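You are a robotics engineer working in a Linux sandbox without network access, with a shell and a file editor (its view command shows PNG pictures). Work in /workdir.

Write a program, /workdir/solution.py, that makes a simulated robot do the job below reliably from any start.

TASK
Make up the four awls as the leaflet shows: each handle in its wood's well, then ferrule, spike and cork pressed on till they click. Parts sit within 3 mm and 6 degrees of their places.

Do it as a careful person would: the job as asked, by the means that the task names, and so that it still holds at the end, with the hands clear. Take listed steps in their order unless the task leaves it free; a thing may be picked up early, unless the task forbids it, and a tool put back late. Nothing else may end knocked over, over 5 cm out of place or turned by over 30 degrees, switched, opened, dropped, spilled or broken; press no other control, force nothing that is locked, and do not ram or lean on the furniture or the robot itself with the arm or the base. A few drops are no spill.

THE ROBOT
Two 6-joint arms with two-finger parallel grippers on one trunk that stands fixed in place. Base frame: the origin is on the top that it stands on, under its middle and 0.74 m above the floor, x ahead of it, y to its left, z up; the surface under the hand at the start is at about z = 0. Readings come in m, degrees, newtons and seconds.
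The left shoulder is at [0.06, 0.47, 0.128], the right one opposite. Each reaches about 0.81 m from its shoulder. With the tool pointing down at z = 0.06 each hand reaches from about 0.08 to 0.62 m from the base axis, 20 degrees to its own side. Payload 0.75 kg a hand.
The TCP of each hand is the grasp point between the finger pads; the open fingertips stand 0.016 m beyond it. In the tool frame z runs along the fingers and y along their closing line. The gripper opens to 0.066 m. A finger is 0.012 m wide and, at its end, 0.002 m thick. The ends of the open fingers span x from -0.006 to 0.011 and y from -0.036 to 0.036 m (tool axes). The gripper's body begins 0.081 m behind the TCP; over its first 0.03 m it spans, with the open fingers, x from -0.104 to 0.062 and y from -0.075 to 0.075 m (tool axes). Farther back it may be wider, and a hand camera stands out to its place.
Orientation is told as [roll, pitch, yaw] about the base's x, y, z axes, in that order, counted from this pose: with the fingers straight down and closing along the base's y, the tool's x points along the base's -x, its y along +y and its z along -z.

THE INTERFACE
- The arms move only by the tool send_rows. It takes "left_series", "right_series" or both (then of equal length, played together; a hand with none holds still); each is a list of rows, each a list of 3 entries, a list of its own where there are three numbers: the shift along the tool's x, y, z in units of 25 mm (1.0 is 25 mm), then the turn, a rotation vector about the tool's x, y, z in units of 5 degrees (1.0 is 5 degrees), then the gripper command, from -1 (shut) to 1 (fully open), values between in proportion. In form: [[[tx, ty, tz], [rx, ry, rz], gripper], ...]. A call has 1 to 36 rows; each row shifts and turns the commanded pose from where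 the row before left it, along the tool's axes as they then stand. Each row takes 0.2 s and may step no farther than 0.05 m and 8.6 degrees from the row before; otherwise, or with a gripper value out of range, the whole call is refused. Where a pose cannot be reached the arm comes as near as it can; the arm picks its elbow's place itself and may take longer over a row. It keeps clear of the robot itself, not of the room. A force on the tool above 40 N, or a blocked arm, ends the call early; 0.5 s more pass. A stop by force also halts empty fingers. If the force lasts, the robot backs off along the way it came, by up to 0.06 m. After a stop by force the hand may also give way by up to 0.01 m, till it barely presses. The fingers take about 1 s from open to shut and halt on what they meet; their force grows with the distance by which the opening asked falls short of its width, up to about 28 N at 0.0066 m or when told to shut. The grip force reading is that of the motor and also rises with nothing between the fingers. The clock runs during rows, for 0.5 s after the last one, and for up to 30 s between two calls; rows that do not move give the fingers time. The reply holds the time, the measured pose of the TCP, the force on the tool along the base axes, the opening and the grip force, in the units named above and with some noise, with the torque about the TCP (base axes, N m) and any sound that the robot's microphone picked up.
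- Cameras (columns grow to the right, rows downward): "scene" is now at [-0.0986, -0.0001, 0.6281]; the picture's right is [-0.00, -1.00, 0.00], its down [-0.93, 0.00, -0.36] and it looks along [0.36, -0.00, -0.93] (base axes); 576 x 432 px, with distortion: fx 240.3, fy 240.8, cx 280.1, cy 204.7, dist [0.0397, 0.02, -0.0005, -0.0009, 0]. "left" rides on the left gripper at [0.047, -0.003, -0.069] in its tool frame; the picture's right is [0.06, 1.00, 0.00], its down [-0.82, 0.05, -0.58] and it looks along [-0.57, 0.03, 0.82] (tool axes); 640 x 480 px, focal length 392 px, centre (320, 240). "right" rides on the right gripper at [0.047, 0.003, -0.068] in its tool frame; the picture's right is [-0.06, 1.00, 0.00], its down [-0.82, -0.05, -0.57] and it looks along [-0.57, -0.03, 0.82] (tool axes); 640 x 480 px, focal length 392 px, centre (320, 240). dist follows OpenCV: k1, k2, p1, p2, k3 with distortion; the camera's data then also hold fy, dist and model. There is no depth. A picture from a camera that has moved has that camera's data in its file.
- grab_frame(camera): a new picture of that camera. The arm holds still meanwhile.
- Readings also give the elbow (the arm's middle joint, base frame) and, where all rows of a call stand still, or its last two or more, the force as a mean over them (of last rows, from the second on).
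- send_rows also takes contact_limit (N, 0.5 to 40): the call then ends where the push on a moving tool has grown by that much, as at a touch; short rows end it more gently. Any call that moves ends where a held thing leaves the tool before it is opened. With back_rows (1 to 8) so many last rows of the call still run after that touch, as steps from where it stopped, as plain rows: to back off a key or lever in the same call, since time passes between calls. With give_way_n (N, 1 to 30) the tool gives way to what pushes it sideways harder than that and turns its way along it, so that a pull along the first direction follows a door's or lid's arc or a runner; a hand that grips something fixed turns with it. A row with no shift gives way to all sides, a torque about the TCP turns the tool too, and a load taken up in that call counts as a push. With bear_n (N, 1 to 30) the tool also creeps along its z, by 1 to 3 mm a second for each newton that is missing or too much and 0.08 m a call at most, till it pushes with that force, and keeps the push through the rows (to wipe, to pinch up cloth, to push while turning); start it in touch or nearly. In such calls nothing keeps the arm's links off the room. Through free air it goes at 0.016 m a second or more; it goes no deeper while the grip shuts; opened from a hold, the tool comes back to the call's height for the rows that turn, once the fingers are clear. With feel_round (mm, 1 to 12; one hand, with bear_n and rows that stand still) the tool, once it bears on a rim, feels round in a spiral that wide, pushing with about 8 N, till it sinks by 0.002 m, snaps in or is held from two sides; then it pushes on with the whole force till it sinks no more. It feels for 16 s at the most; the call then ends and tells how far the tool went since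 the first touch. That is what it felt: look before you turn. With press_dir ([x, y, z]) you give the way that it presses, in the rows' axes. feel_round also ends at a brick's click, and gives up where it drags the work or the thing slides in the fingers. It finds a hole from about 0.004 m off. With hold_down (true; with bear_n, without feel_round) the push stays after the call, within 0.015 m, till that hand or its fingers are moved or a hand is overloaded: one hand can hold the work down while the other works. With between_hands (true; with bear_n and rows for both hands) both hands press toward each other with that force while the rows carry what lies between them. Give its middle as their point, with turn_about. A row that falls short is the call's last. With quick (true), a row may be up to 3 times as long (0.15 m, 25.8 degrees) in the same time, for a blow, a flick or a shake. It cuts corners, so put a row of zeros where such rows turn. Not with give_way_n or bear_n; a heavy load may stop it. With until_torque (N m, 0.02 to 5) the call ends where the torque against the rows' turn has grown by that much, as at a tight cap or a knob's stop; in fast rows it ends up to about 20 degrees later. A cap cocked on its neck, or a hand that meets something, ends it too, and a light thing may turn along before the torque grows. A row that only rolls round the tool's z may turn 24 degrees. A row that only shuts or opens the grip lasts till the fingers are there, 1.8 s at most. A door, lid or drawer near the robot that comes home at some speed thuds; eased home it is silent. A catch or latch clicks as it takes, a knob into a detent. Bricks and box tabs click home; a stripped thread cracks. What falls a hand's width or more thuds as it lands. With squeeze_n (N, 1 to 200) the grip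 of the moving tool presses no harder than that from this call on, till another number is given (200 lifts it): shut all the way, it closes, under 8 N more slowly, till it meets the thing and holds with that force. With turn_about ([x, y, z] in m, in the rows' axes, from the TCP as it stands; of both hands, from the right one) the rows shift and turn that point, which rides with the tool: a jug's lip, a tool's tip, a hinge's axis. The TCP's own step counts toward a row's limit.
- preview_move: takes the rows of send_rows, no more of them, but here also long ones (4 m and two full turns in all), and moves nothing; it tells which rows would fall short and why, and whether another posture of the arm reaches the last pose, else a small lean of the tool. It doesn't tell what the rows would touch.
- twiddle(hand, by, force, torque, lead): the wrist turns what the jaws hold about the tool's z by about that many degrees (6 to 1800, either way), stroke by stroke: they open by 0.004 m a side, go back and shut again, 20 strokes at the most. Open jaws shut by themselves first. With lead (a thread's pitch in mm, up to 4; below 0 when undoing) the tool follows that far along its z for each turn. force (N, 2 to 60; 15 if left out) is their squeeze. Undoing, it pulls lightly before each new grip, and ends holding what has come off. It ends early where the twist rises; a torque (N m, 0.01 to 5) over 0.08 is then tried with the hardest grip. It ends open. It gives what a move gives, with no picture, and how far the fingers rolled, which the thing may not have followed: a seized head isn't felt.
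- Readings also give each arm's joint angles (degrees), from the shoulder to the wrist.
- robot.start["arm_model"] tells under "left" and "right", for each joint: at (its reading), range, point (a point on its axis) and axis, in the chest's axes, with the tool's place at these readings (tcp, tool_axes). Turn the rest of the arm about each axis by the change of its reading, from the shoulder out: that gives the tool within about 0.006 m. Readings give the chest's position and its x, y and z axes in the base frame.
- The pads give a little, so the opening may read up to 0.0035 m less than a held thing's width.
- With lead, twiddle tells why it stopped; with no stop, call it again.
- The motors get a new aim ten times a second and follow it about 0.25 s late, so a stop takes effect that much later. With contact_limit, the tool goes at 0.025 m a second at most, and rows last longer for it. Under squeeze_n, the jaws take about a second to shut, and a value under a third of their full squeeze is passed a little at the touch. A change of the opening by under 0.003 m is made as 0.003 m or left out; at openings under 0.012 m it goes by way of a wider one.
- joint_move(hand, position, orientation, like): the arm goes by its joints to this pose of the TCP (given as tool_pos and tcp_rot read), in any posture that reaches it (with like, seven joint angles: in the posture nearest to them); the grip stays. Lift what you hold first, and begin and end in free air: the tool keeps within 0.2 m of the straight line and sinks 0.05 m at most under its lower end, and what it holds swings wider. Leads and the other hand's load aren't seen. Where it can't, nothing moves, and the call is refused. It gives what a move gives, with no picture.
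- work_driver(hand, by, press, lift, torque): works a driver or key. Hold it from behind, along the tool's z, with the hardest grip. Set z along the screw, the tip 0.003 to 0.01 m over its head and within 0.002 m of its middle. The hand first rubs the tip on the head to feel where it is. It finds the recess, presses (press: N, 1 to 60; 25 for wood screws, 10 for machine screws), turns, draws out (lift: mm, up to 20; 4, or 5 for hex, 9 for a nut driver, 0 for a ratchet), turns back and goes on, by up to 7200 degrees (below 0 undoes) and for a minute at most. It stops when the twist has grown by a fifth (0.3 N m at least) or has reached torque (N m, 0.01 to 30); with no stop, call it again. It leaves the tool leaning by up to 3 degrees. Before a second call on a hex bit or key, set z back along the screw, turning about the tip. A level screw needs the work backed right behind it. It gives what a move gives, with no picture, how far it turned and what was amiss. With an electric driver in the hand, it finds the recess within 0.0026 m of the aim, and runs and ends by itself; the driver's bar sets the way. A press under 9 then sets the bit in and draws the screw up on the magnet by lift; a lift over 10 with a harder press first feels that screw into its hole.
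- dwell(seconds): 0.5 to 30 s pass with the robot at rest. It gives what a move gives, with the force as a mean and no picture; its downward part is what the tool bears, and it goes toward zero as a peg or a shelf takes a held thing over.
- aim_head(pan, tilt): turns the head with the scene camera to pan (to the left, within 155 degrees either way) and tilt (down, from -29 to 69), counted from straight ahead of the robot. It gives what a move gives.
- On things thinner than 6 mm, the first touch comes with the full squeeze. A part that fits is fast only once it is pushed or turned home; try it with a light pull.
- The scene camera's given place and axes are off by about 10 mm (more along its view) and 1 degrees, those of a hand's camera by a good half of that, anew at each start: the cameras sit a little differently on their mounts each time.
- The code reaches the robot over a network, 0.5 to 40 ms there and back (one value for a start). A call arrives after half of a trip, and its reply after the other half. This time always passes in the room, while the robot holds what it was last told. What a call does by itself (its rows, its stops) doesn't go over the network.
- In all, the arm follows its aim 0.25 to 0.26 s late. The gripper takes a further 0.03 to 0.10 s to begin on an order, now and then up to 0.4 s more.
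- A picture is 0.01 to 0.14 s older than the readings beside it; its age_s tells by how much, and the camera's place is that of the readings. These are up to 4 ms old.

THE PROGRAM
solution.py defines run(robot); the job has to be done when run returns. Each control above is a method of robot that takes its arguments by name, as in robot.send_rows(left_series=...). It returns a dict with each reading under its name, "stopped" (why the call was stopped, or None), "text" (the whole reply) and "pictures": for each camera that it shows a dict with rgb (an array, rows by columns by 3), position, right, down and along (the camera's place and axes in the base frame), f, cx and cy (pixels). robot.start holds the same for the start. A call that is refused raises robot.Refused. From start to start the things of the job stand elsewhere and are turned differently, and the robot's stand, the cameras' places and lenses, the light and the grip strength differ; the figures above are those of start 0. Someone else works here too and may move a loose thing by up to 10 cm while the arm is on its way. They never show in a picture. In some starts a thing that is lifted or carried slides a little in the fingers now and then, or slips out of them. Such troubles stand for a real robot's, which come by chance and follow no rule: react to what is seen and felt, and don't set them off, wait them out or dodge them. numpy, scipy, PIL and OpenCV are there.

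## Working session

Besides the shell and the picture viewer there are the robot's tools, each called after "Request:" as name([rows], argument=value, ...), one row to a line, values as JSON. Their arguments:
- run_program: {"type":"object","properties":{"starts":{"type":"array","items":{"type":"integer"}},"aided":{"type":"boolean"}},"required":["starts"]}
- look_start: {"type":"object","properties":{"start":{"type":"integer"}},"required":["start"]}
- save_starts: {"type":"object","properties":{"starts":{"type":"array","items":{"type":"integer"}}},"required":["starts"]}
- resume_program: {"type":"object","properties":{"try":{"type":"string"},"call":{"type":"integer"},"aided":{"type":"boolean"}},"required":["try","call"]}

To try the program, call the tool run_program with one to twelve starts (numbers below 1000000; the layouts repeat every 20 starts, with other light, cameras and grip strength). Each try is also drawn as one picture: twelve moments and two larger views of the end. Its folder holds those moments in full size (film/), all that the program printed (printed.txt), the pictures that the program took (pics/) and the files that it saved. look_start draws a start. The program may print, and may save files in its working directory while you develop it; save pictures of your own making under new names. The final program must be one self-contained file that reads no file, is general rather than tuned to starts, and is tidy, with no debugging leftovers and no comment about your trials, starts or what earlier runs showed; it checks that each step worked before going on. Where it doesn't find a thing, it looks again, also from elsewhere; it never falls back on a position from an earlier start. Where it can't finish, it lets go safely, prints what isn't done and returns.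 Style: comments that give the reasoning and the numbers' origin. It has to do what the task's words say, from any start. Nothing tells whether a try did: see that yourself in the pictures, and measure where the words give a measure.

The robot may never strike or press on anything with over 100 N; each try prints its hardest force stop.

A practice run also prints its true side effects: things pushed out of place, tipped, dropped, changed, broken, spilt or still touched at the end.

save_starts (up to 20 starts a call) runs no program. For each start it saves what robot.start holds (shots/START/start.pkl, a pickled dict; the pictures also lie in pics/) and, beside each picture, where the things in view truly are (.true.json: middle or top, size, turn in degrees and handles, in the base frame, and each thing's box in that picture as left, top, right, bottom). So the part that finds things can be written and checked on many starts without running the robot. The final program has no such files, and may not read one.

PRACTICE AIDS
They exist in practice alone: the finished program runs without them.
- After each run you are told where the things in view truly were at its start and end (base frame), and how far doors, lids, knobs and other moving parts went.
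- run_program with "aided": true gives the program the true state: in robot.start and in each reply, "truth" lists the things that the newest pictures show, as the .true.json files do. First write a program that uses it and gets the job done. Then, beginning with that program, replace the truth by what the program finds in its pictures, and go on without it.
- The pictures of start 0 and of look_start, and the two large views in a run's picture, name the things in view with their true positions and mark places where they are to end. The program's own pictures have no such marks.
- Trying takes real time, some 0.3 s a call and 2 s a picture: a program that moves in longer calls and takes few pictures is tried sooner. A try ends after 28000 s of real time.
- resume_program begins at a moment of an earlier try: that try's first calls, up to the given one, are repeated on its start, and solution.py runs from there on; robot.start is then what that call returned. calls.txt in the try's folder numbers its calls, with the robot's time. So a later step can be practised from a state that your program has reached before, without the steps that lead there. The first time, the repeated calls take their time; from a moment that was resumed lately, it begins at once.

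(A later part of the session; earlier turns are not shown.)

View /workdir/v/hyst.png

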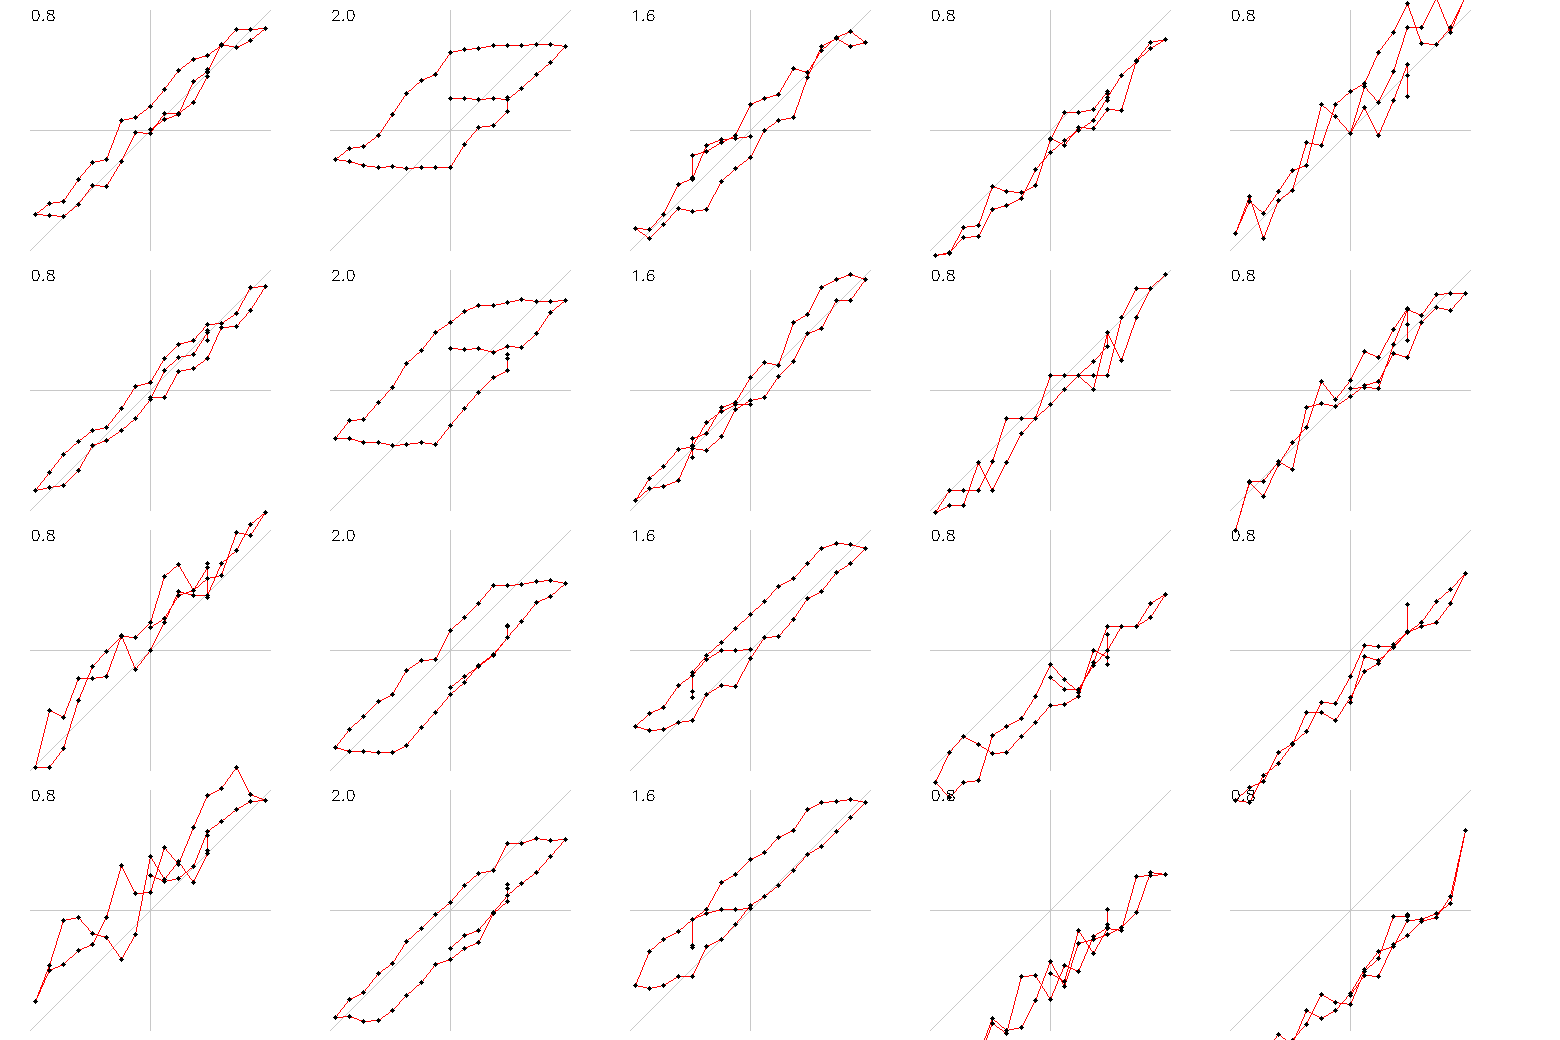

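```bash
cd /workdir && ls -la . src && cat src/a_geom.py src/b_arm.py
```

```text
.:
total 296
drwxr-xr-x  8 agent agent  4096 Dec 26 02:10 .
drwxr-xr-x 22 root  root   4096 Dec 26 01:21 ..
-rw-r--r--  1 agent agent   702 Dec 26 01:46 an1.py
-rw-r--r--  1 agent agent  1889 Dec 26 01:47 an2.py
-rw-r--r--  1 agent agent 10111 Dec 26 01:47 an2.txt
-rw-r--r--  1 agent agent  2480 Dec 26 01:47 an3.py
-rw-r--r--  1 agent agent  1211 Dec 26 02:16 an4.py
-rw-r--r--  1 agent agent   646 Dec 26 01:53 an5.py
-rw-r--r--  1 agent agent   410 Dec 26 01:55 an6.py
-rw-r--r--  1 agent agent   445 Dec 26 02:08 an7.py
-rw-r--r--  1 agent agent  1566 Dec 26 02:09 an8.py
-rw-r--r--  1 agent agent   436 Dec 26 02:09 an9.py
-rw-r--r--  1 agent agent  1701 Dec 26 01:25 base.py
-rw-r--r--  1 agent agent 77897 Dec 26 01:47 calfits.pkl
-rw-r--r--  1 agent agent  2122 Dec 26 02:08 dev.py
-rw-r--r--  1 agent agent  2421 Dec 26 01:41 exp1.py
-rw-r--r--  1 agent agent   830 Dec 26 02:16 exp2.py
-rw-r--r--  1 agent agent  1911 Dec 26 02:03 exp3.py
-rw-r--r--  1 agent agent  1293 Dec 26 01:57 exp4.py
-rw-r--r--  1 agent agent   898 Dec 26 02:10 exp5.py
-rw-r--r--  1 agent agent 10604 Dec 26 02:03 exp_arm.py
-rw-r--r--  1 agent agent  2225 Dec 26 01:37 fing.pkl
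-rw-r--r--  1 agent agent  4892 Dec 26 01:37 fingfit.py
-rw-r--r--  1 agent agent   301 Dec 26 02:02 heard.py
-rw-r--r--  1 agent agent  1042 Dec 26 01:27 kin.py
-rw-r--r--  1 agent agent   449 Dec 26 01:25 montage.py
drwxr-xr-x  2 agent agent  4096 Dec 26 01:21 pics
-rw-r--r--  1 agent agent  3662 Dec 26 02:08 prof.py
-rw-r--r--  1 agent agent   976 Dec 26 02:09 prof2.py
-rw-r--r--  1 agent agent  3938 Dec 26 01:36 rackfit.pkl
-rw-r--r--  1 agent agent  2689 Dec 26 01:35 rackfit.py
-rw-r--r--  1 agent agent   922 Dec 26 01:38 racks.pkl
drwxr-xr-x 19 agent agent  4096 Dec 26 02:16 runs
-rw-r--r--  1 agent agent   329 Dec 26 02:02 sheet.py
drwxr-xr-x 22 agent agent  4096 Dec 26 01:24 shots
-rw-r--r--  1 agent agent 34024 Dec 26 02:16 solution.py
drwxr-xr-x  2 agent agent  4096 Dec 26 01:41 src
drwxr-xr-x  3 agent agent  4096 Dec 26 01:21 start0
-rw-r--r--  1 agent agent   746 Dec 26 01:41 t1.py
-rw-r--r--  1 agent agent  1964 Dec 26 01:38 top0.py
drwxr-xr-x  2 agent agent  4096 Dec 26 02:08 v
-rw-r--r--  1 agent agent  2056 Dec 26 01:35 vis0.py

src:
total 36
drwxr-xr-x 2 agent agent  4096 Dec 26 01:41 .
drwxr-xr-x 8 agent agent  4096 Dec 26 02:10 ..
-rw-r--r-- 1 agent agent  1974 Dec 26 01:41 a_geom.py
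-rw-r--r-- 1 agent agent  1561 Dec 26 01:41 b_arm.py
-rw-r--r-- 1 agent agent 19055 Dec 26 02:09 c_vision.py
import re

import cv2
import numpy as np
from scipy.ndimage import gaussian_filter1d
from scipy.spatial import ConvexHull
from scipy.spatial.transform import Rotation

MM = 1e-3
DEG = np.pi / 180
UP = np.array([0.0, 0.0, 1.0])
TOOL_DOWN = np.diag([-1.0, 1.0, -1.0])  # the tool's axes at roll = pitch = yaw = 0


class Setback(Exception):
    """A step did not go as meant; the caller looks again and tries anew."""


# ---------------------------------------------------------------- poses (4 x 4 matrices)

def unit(v):
    return v / (np.linalg.norm(v, axis=-1, keepdims=True) + 1e-12)


def turn(rotvec):
    return Rotation.from_rotvec(rotvec).as_matrix()


def rotvec(R):
    return Rotation.from_matrix(R).as_rotvec()


def pose(p=(0, 0, 0), R=np.eye(3)):
    T = np.eye(4)
    T[:3, :3], T[:3, 3] = R, p
    return T


def inverse(T):
    return pose(-T[:3, :3].T @ T[:3, 3], T[:3, :3].T)


def apply(T, points):
    return np.asarray(points, float) @ T[:3, :3].T + T[:3, 3]


def shifted(T, d):
    return pose(T[:3, 3] + d, T[:3, :3])


def nudged(T, twist):
    """T shifted by twist[:3] and turned about its own origin by twist[3:]."""
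    return pose(T[:3, 3] + twist[:3], turn(twist[3:]) @ T[:3, :3])


def twist_to(A, B):
    """The twist with nudged(A, twist) == B."""
    return np.r_[B[:3, 3] - A[:3, 3], rotvec(B[:3, :3] @ A[:3, :3].T)]


def rotation_onto(a, b):
    """The least turn that takes the unit vector a to b."""
    axis = np.cross(a, b)
    return turn(unit(axis) * np.arctan2(np.linalg.norm(axis), a @ b))


def nearest_rotation(M):
    u, _, vt = np.linalg.svd(M)
    return u @ vt


def heading(azimuth):
    return np.array([np.cos(azimuth), np.sin(azimuth), 0.0])


def attitude(azimuth, lean):
    """Tool axes with a level closing line. The camera looks toward the azimuth; a positive lean
    swings the fingers that way too, so that the camera hangs under the hand."""
    return turn(UP * azimuth) @ turn([0, -lean, 0]) @ TOOL_DOWN


# ---------------------------------------------------------------- the arms

JOINTS = [0, 1, 3, 4, 5, 6]  # the readings' third joint is fixed


class Chain:
    """Kinematics of one arm, from the model that the robot hands over."""

    def __init__(self, model, chest):
        self.at = np.radians(model["at"])[JOINTS]
        self.limits = np.radians(model["range"])[JOINTS]
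        self.points = np.array(model["point"])[JOINTS] + chest
        self.axes = unit(np.array(model["axis"])[JOINTS])
        self.tool = pose(np.array(model["tcp"]) + chest, nearest_rotation(np.transpose(model["tool_axes"])))

    def forward(self, q):
        """Tool pose, its Jacobian and the joints' places."""
        T, points, axes = np.eye(4), [], []
        for R, point, axis in zip(turn(self.axes * (q - self.at)[:, None]), self.points, self.axes):
            points.append(apply(T, point))
            axes.append(T[:3, :3] @ axis)
            T = T @ pose(point - R @ point, R)
        T, points, axes = T @ self.tool, np.array(points), np.array(axes)
        return T, np.vstack([np.cross(axes, T[:3, 3] - points).T, axes.T]), points

    def solve(self, goal, q):
        """The joint angles near q that give this pose."""
        q = q.copy()
        for _ in range(40):
            T, J, _ = self.forward(q)
            miss = twist_to(T, goal)
            if np.abs(miss).max() < 2e-6:
                break
            step = np.linalg.solve(J.T @ J + 1e-6 * np.eye(6), J.T @ miss)
            q += step * min(1, 0.3 / np.abs(step).max())
        return q
```

```bash
cd /workdir && cat src/c_vision.py
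```

```text
# ---------------------------------------------------------------- shapes

def segment(a, b, count, lo=0.05, hi=0.95):
    """Points along a line, and its direction at each."""
    a, b = np.array(a, float), np.array(b, float)
    return a + np.linspace(lo, hi, count)[:, None] * (b - a), np.tile(unit(b - a), (count, 1))


def circle(centre, radius, count):
    a = (np.arange(count) + 0.5) * 2 * np.pi / count
    return centre + radius * np.c_[np.cos(a), np.sin(a), 0 * a], np.c_[-np.sin(a), np.cos(a), 0 * a]


class Convex:
    """A convex solid that can hide things."""

    def __init__(self, corners):
        self.planes = np.unique(ConvexHull(corners).equations.round(7), axis=0)

    def hides(self, eye, points):
        start = self.planes[:, :3] @ eye + self.planes[:, 3]
        rate = (points - eye) @ self.planes[:, :3].T
        t = -start / np.where(np.abs(rate) < 1e-12, 1e-12, rate)
        enter = np.where(rate < 0, t, 0).max(1)
        return np.maximum(enter, 0) < np.minimum(np.where(rate >= 0, t, 1).min(1), 0.995)


class Turned:
    """A part that is round about its z. The profile lists (radius, z) in mm from the middle of
    the foot outward, up and back in; a third entry marks a sharp edge that shows as a line."""

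    def __init__(self, profile):
        self.profile = np.array([p[:2] for p in profile]) * MM
        self.sharp = [i for i, p in enumerate(profile) if len(p) > 2]
        self.radius, self.height = self.profile.max(0)
        step = np.roll(self.profile, -1, 0) - self.profile
        self.normals = unit(np.c_[step[:, 1], -step[:, 0]])
        self.spacing = 0.9 * MM if self.radius < 10 * MM else 1.3 * MM
        at, normal = [], []
        for i, length in enumerate(np.linalg.norm(step, axis=1)):
            if self.normals[i, 0] > 0.05:
                count = max(1, round(length / self.spacing))
                at += [self.profile[i] + step[i] * (k + 0.5) / count for k in range(count)]
                normal += [self.normals[i]] * count
        self.flank, self.flank_normals = np.array(at), np.array(normal)
        # The section as a picture, 0.1 mm a cell, for testing lines of sight.
        self.section = np.zeros((int(self.height * 1e4) + 4, int(self.radius * 1e4) + 4), np.uint8)
        cv2.fillPoly(self.section, [np.round(self.profile * 1e4 + [0, 1]).astype(np.int32)], 1)
        self.section = cv2.erode(self.section, np.ones((3, 3), np.uint8))

    def outline(self, eye):
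        """Edge points as seen from the eye: places, normals of their planes of sight (outward),
        and the colour step expected across them (none: anything may lie behind)."""
        reach, bearing = np.hypot(eye[0], eye[1]), np.arctan2(eye[1], eye[0])
        (r, z), (nr, nz) = self.flank.T, self.flank_normals.T
        cos = (r - nz * (eye[2] - z) / nr) / reach
        points, normals = [], []
        for side in (1, -1):
            a = bearing + side * np.arccos(np.clip(cos, -1, 1))
            points.append(np.c_[r * np.cos(a), r * np.sin(a), z][np.abs(cos) < 1])
            normals.append(np.c_[nr * np.cos(a), nr * np.sin(a), nz][np.abs(cos) < 1])
        for i, (r, z) in enumerate(self.profile):
            if r < 0.5 * MM:
                continue
            ring, along = circle([0, 0, z], r, max(12, int(2 * np.pi * r / self.spacing)))
            faces = [np.c_[ring[:, :2] / r * n[0], np.full(len(ring), n[1])] for n in self.normals[[i - 1, i]]]
            seen = [((eye - ring) * n).sum(1) > 0 for n in faces]
            keep = seen[0] | seen[1] if i in self.sharp else seen[0] ^ seen[1]
            normal = unit(np.cross(ring - eye, along))
            normal *= np.sign((normal * (faces[0] + faces[1])).sum(1))[:, None]
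            points.append(ring[keep])
            normals.append(normal[keep])
        points, normals = np.vstack(points), np.vstack(normals)
        keep = ~self.hides(eye, points + 0.15 * MM * normals)
        return points[keep], normals[keep], np.zeros((keep.sum(), 3))

    def hides(self, eye, points):
        ray = points - eye
        flat = (ray[:, :2] ** 2).sum(1) + 1e-12
        nearest = -(ray[:, :2] @ eye[:2]) / flat
        half = np.sqrt(np.maximum(self.radius ** 2 - eye[:2] @ eye[:2] + nearest ** 2 * flat, 0) / flat)
        ends = np.sort((np.array([0, self.height]) - eye[2]) / (ray[:, 2:] + 1e-12), axis=1)
        lo = np.maximum(np.maximum(nearest - half, ends[:, 0]), 0)
        hi = np.minimum(np.minimum(nearest + half, ends[:, 1]), 0.996)
        near = np.flatnonzero(hi > lo)
        t = lo[near, None] + (hi - lo)[near, None] * np.linspace(0, 1, 40)
        x = eye + t[..., None] * ray[near, None]
        row = np.clip(np.round(x[..., 2] * 1e4 + 1).astype(int), 0, self.section.shape[0] - 1)
        col = np.clip(np.round(np.hypot(x[..., 0], x[..., 1]) * 1e4).astype(int), 0, self.section.shape[1] - 1)
        hidden = np.zeros(len(points), bool)
        hidden[near] = self.section[row, col].any(1)
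        return hidden


class Edged:
    """A body with fixed edges. Each runs so that, seen from outside, the colour step given with
    it (red, green, blue) is met on crossing it from left to right."""

    def __init__(self, edges, solids):
        self.points, self.along = (np.vstack([e[0][k] for e in edges]) for k in (0, 1))
        self.steps = np.vstack([np.tile(unit(np.array(e[1], float)), (len(e[0][0]), 1)) for e in edges])
        self.solids = solids

    def outline(self, eye):
        return self.points, unit(np.cross(self.points - eye, self.along)), self.steps

    def hides(self, eye, points):
        return np.any([solid.hides(eye, points) for solid in self.solids], axis=0)


def box_corners(lo, hi):
    return np.array([[x, y, z] for x in (lo[0], hi[0]) for y in (lo[1], hi[1]) for z in (lo[2], hi[2])])


def rectangle(lo, hi, z, spacing):
    corners = [(lo[0], lo[1], z), (hi[0], lo[1], z), (hi[0], hi[1], z), (lo[0], hi[1], z)]
    return [segment(a, b, max(3, int(np.linalg.norm(np.subtract(a, b)) / spacing)), 0.08, 0.92)
            for a, b in zip(corners, corners[1:] + corners[:1])]


# The rack, measured in pictures. Its origin is on its top, in the middle of the row of wells; x
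# points away from the labels.
RACK_HEIGHT = 0.034
RACK_LO, RACK_HI = np.array([-0.046, -0.1446]), np.array([0.0295, 0.1446])
WELLS = np.array([[0, y, 0] for y in (0.096, 0.032, -0.032, -0.096)])
LABEL_AT, LABEL_HALF = np.array([-0.034, 0]), np.array([0.00653, 0.02903])


def rack_shape():
    edges = [(side, (-1, -0.3, 0)) for side in rectangle(RACK_LO, RACK_HI, 0, 0.005)[:3]]
    for well in WELLS:
        middle = well[:2] + LABEL_AT
        edges += [(side, (0, -0.3, -1)) for side in rectangle(middle - LABEL_HALF, middle + LABEL_HALF, 0.0002, 0.003)]
        edges.append((circle(well, 0.01875, 32), (1, 1, 0.5)))
    return Edged(edges, [Convex(box_corners([*RACK_LO, -RACK_HEIGHT], [*RACK_HI, -0.0005]))])


def finger_shape(opening):
    """Both fingers in the tool's frame. The corners (mm, y from the pad) were triangulated in the
    hand cameras' pictures: the fingers meet at their tips and spread behind them."""
    near, far, outer = (9.0, 0.04, 16.1), (-0.9, -0.11, 15.8), (9.0, 1.57, 16.1)
    far_back, outer_back = (-18.1, 4.74, -31.0), (15.8, 16.5, -18.0)
    tip = [near, far, outer, (-0.9, 1.6, 15.8), (-25, 6.7, -50), (-25, 28, -50), (22.2, 6.7, -50), (22.2, 30.5, -50)]
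    root = box_corners((-27, 8, -81), (24, 45, -42))
    edges, solids = [], []
    for side in (1, -1):
        def place(p):
            return ((np.array(p) + [-1.0, 0, 0.4]) * MM + [0, opening / 2, 0]) * [1, side, 1]
        for a, b, count, lo, hi in ((near, far, 10, 0.1, 0.9), (far, far_back, 30, 0.03, 1), (outer_back, outer, 30, 0, 0.97)):
            points, along = segment(place(a), place(b), count, lo, hi)
            edges.append(((points, along * side), (1, 1, 1)))
        solids += [Convex(place(tip)), Convex(place(root))]
    return Edged(edges, solids)


RACK = rack_shape()

# The parts' profiles were fitted to their outlines in close pictures.
HANDLE = Turned([(0, 0), (12.5, 0), (15.7, 1.6), (16.9, 6), (17, 20), (17, 29), (16.4, 34), (12.8, 44), (10, 53),
                 (10.2, 57), (11.4, 62), (11.1, 64), (10.6, 66), (6.25, 66), (6.25, 79), (5.5, 80), (3.5, 80),
                 (2.65, 79, "sharp"), (2.65, 56), (0, 56)])
FERRULE = Turned([(7.1, 0), (8.05, 0), (8.42, 0.3), (8.42, 13.7), (8.05, 14), (7.1, 14), (6.7, 13.5), (6.6, 0.5)])
SPIKE = Turned([(0, 0), (2, 0), (2.5, 0.5), (2.5, 66), (1.9, 78), (0.4, 92), (0, 92)])
CORK = Turned([(0, 15), (2.7, 15), (2.7, 1.2), (3.8, 0, "sharp"), (8.1, 0, "sharp"), (8.7, 1.2), (7.5, 22.7), (6.7, 24), (0, 24)])


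# ---------------------------------------------------------------- pictures and fitting

class Body:
    """A shape at a pose. With a parent, the pose is in the parent's frame and rides along."""

    def __init__(self, shape, T, parent=None):
        self.shape, self.T, self.parent = shape, T, parent

    @property
    def world(self):
        return self.T if self.parent is None else self.parent.world @ self.T

    @world.setter
    def world(self, T):
        self.T = T if self.parent is None else inverse(self.parent.world) @ T

    def rides_on(self, other):
        return self is other or (self.parent is not None and self.parent.rides_on(other))

    def hides(self, eye, points):
        back = inverse(self.world)
        return self.shape.hides(apply(back, eye), apply(back, points))


def camera_pose(shot):
    return pose(shot["position"], nearest_rotation(np.transpose([shot["right"], shot["down"], shot["along"]])))


class Picture:
    """A picture, freed of lens distortion, and the body that is its camera."""

    def __init__(self, shot, camera):
        self.camera, self.f = camera, shot["f"]
        self.centre = np.array([shot["cx"], shot["cy"]]) - 0.5  # pixel middles have whole numbers
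        rgb = np.ascontiguousarray(shot["rgb"])
        if "dist" in shot:
            lens, plain = (np.array([[self.f, 0, self.centre[0]], [0, fy, self.centre[1]], [0, 0, 1]])
                           for fy in (shot["fy"], self.f))
            rgb = cv2.undistort(rgb, lens, np.asarray(shot["dist"], float), None, plain)
        self.rgb = rgb.astype(np.float32)
        self.size = np.array(rgb.shape[1::-1])

    @property
    def eye(self):
        return self.camera.world[:3, 3]

    def project(self, points):
        """Pixels and depths of points in the world."""
        x = apply(inverse(self.camera.world), points)
        return x[..., :2] / np.maximum(x[..., 2:], 1e-3) * self.f + self.centre, x[..., 2]

    def rays(self, pixels):
        xy = (np.asarray(pixels, float) - self.centre) / self.f
        return np.concatenate([xy, np.ones_like(xy[..., :1])], -1) @ self.camera.world[:3, :3].T

    def on_level(self, pixels, z):
        rays = self.rays(pixels)
        return self.eye + rays * (z - self.eye[2]) / rays[..., 2:]

    def inside(self, pixels, border=4):
        return ((pixels > border) & (pixels < self.size - 1 - border)).all(-1)

    def sample(self, pixels, image=None):
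        pixels = pixels.astype(np.float32)
        return cv2.remap(self.rgb if image is None else image, pixels[..., 0], pixels[..., 1],
                         cv2.INTER_LINEAR, borderMode=cv2.BORDER_REPLICATE)

    def outline(self, body, blockers):
        """The body's edge points in view: world places, pixels, normals in the picture, the pixels
        that each moves along its normal for a shift in the world, and the colour steps."""
        T = body.world
        points, normals, steps = body.shape.outline(apply(inverse(T), self.eye))
        points, normals = apply(T, points), normals @ T[:3, :3].T
        pixels, depth = self.project(points)
        keep = self.inside(pixels) & (depth > 0.02)
        for other in blockers:
            if other is not body and keep.any():
                # An edge within 2 pixels of something nearer is as good as hidden.
                aside = normals[keep] * (2 * depth[keep, None] / self.f)
                keep[keep] = ~(other.hides(self.eye, points[keep] + aside) | other.hides(self.eye, points[keep] - aside))
        flat = (normals @ self.camera.world[:3, :3])[:, :2]
        gain = normals * (self.f / (np.maximum(depth, 1e-3) * (np.linalg.norm(flat, axis=1) + 1e-9)))[:, None]
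        return points[keep], pixels[keep], unit(flat)[keep], gain[keep], steps[keep]

    def edges(self, pixels, normals, steps, reach):
        """How far along each normal the edge lies, and its contrast against the local brightness."""
        s = np.arange(-2 * round(reach) - 5, 2 * round(reach) + 6) / 2
        line = pixels[:, None] + s[:, None] * normals[:, None]
        along = np.c_[-normals[:, 1], normals[:, 0]][:, None]
        cut = sum(self.sample(line + k * along) for k in (-1, 0, 1)) / 3
        slope = 2 * gaussian_filter1d(cut, 1.4, axis=1, order=1)
        known = steps.any(1)[:, None]
        rise = np.where(known, np.einsum("nkc,nc->nk", slope, steps), np.linalg.norm(slope, axis=2))
        contrast = rise / (gaussian_filter1d(cut.mean(2), 4, axis=1) + 20)
        peak = (rise[:, 4:-4] >= rise[:, 3:-5]) & (rise[:, 4:-4] > rise[:, 5:-3])
        # Beyond a clear contrast, nearness counts for more than strength.
        merit = np.where(peak, np.tanh(contrast[:, 4:-4] / 0.12), 0) * np.exp(-0.5 * (s[4:-4] / (0.8 * reach)) ** 2)
        k, i = merit.argmax(1) + 4, np.arange(len(pixels))
        a, b, c = rise[i, k - 1], rise[i, k], rise[i, k + 1]
        offset = s[k] + 0.5 * np.clip(0.5 * (a - c) / np.minimum(a - 2 * b + c, -1e-6), -1, 1)
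        return offset, np.where(merit.max(1) > 0, contrast[i, k], 0)

    def gradients(self, blur):
        smooth = np.log(cv2.GaussianBlur(self.rgb, (0, 0), blur) + 20)
        return np.stack([cv2.Sobel(smooth, cv2.CV_32F, *d) / 8 for d in ((1, 0), (0, 1))], 2) * blur

    def search(self, body, blockers, reach, variants=(None,), blur=1.5):
        """Slides the body's outline over the picture, for each of some poses of it. Returns the
        best score (0 to 1) and the world pose that goes with it."""
        field, kept, best = self.gradients(blur), body.T, (-1.0, body.world)
        stride = max(1, int(blur))
        grid = np.arange(-(int(reach) // stride), int(reach) // stride + 1) * stride
        shifts = np.stack(np.meshgrid(grid, grid), -1).reshape(-1, 2)
        for variant in variants:
            if variant is not None:
                body.world = variant
            points, pixels, normals, _, steps = self.outline(body, blockers)
            if len(points) >= 12:
                pick = np.linspace(0, len(points) - 1, min(len(points), 120)).astype(int)
                at = np.clip(np.round(pixels[pick]).astype(int) + shifts[:, None], 0, self.size - 1)
                slope = field[at[..., 1], at[..., 0]]
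                nx, ny = normals[pick].T[:, :, None].astype(np.float32)
                across = slope[..., 0, :] * nx + slope[..., 1, :] * ny
                if steps.any():
                    rise = (across * steps[pick].astype(np.float32)).sum(2)
                else:
                    lengthwise = slope[..., 1, :] * nx - slope[..., 0, :] * ny
                    rise = np.linalg.norm(across, axis=2) - np.linalg.norm(lengthwise, axis=2)
                score = np.tanh(rise / 0.08).mean(1) * (1 - 0.15 * (shifts ** 2).sum(1) / (reach ** 2 + 1))
                if score.max() > best[0]:
                    middle, depth = self.project(points.mean(0))
                    moved = (self.rays(middle + shifts[score.argmax()]) - self.rays(middle)) * depth
                    best = score.max(), shifted(body.world, moved)
            body.T = kept
        return best


def spread(shift, tilt, axes=np.eye(3)):
    """Inverse covariance of a twist, from standard deviations (mm, degrees) along these axes."""
    info = np.zeros((6, 6))
    info[:3, :3] = axes @ np.diag(1 / (np.broadcast_to(shift, 3) * MM) ** 2) @ axes.T
    info[3:, 3:] = axes @ np.diag(1 / (np.broadcast_to(tilt, 3) * DEG) ** 2) @ axes.T
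    return info


def fit(views, free, blockers, reaches=(6, 4, 3, 2, 2)):
    """Moves bodies until their outlines lie on the edges in the pictures.

    views: (picture, body) pairs. free: (body, expected world pose, inverse covariance) for each
    body that may move, hands included. Returns for each view the share and the number of its edge
    points that found an edge, and the covariance of all the twists."""
    bodies = [body for body, _, _ in free]
    expected = [T if body.parent is None else inverse(body.parent.world) @ T for body, T, _ in free]
    size = 6 * len(free)
    swell = np.zeros(len(views))  # blur and gloss make an outline look a little fat or thin
    for reach in reaches:
        prior = np.diag(np.r_[np.zeros(size), np.full(len(views), 1 / 0.2 ** 2)])
        pull = np.r_[np.zeros(size), -swell]
        for k, (body, _, info) in enumerate(free):
            prior[6 * k:6 * k + 6, 6 * k:6 * k + 6] = info
            goal = expected[k] if body.parent is None else body.parent.world @ expected[k]
            pull[6 * k:6 * k + 6] = twist_to(body.world, goal)
        rows, misses, weights, quality = [np.zeros((0, len(pull)))], [[]], [[]], []
        for v, (picture, body) in enumerate(views):
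            points, pixels, normals, gain, steps = picture.outline(body, blockers)
            if len(points) < 6:
                quality.append((0.0, 0))
                continue
            miss, contrast = picture.edges(pixels + swell[v] * normals, normals, steps, reach)
            J = np.zeros((len(points), len(pull)))
            J[:, size + v] = 1
            for k, mover in enumerate(bodies):
                sign = int(body.rides_on(mover)) - int(picture.camera.rides_on(mover))
                if sign:
                    J[:, 6 * k:6 * k + 6] = sign * np.c_[gain, np.cross(points - mover.world[:3, 3], gain)]
            found = (contrast > 0.025) & (np.abs(miss) < 1.0)
            quality.append((found.mean(), found.sum()))
            rows.append(J)
            misses.append(miss)
            # Neighbouring points err alike, so a view counts as some 50 of 0.35 pixel at most.
            weights.append(np.clip((contrast - 0.015) / 0.05, 0, 1) * min(1, 50 / len(points)) / 0.35 ** 2)
        J, miss, weight = np.vstack(rows), np.concatenate(misses), np.concatenate(weights)
        step = np.zeros(len(pull))
        for width in reach * np.array([1.0, 0.6, 0.4, 0.25, 0.25]):
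            w = weight / (1 + ((miss - J @ step) / width) ** 2) ** 2
            normal = prior + J.T @ (J * w[:, None])
            step = np.linalg.solve(normal, prior @ pull + J.T @ (w * miss))
        moved = [nudged(body.world, step[6 * k:6 * k + 6]) for k, body in enumerate(bodies)]
        moved = [T if body.parent is None else inverse(body.parent.world) @ T for body, T in zip(bodies, moved)]
        for body, T in zip(bodies, moved):
            body.T = T
        swell += step[size:]
    return quality, np.linalg.inv(normal)[:size, :size]
```

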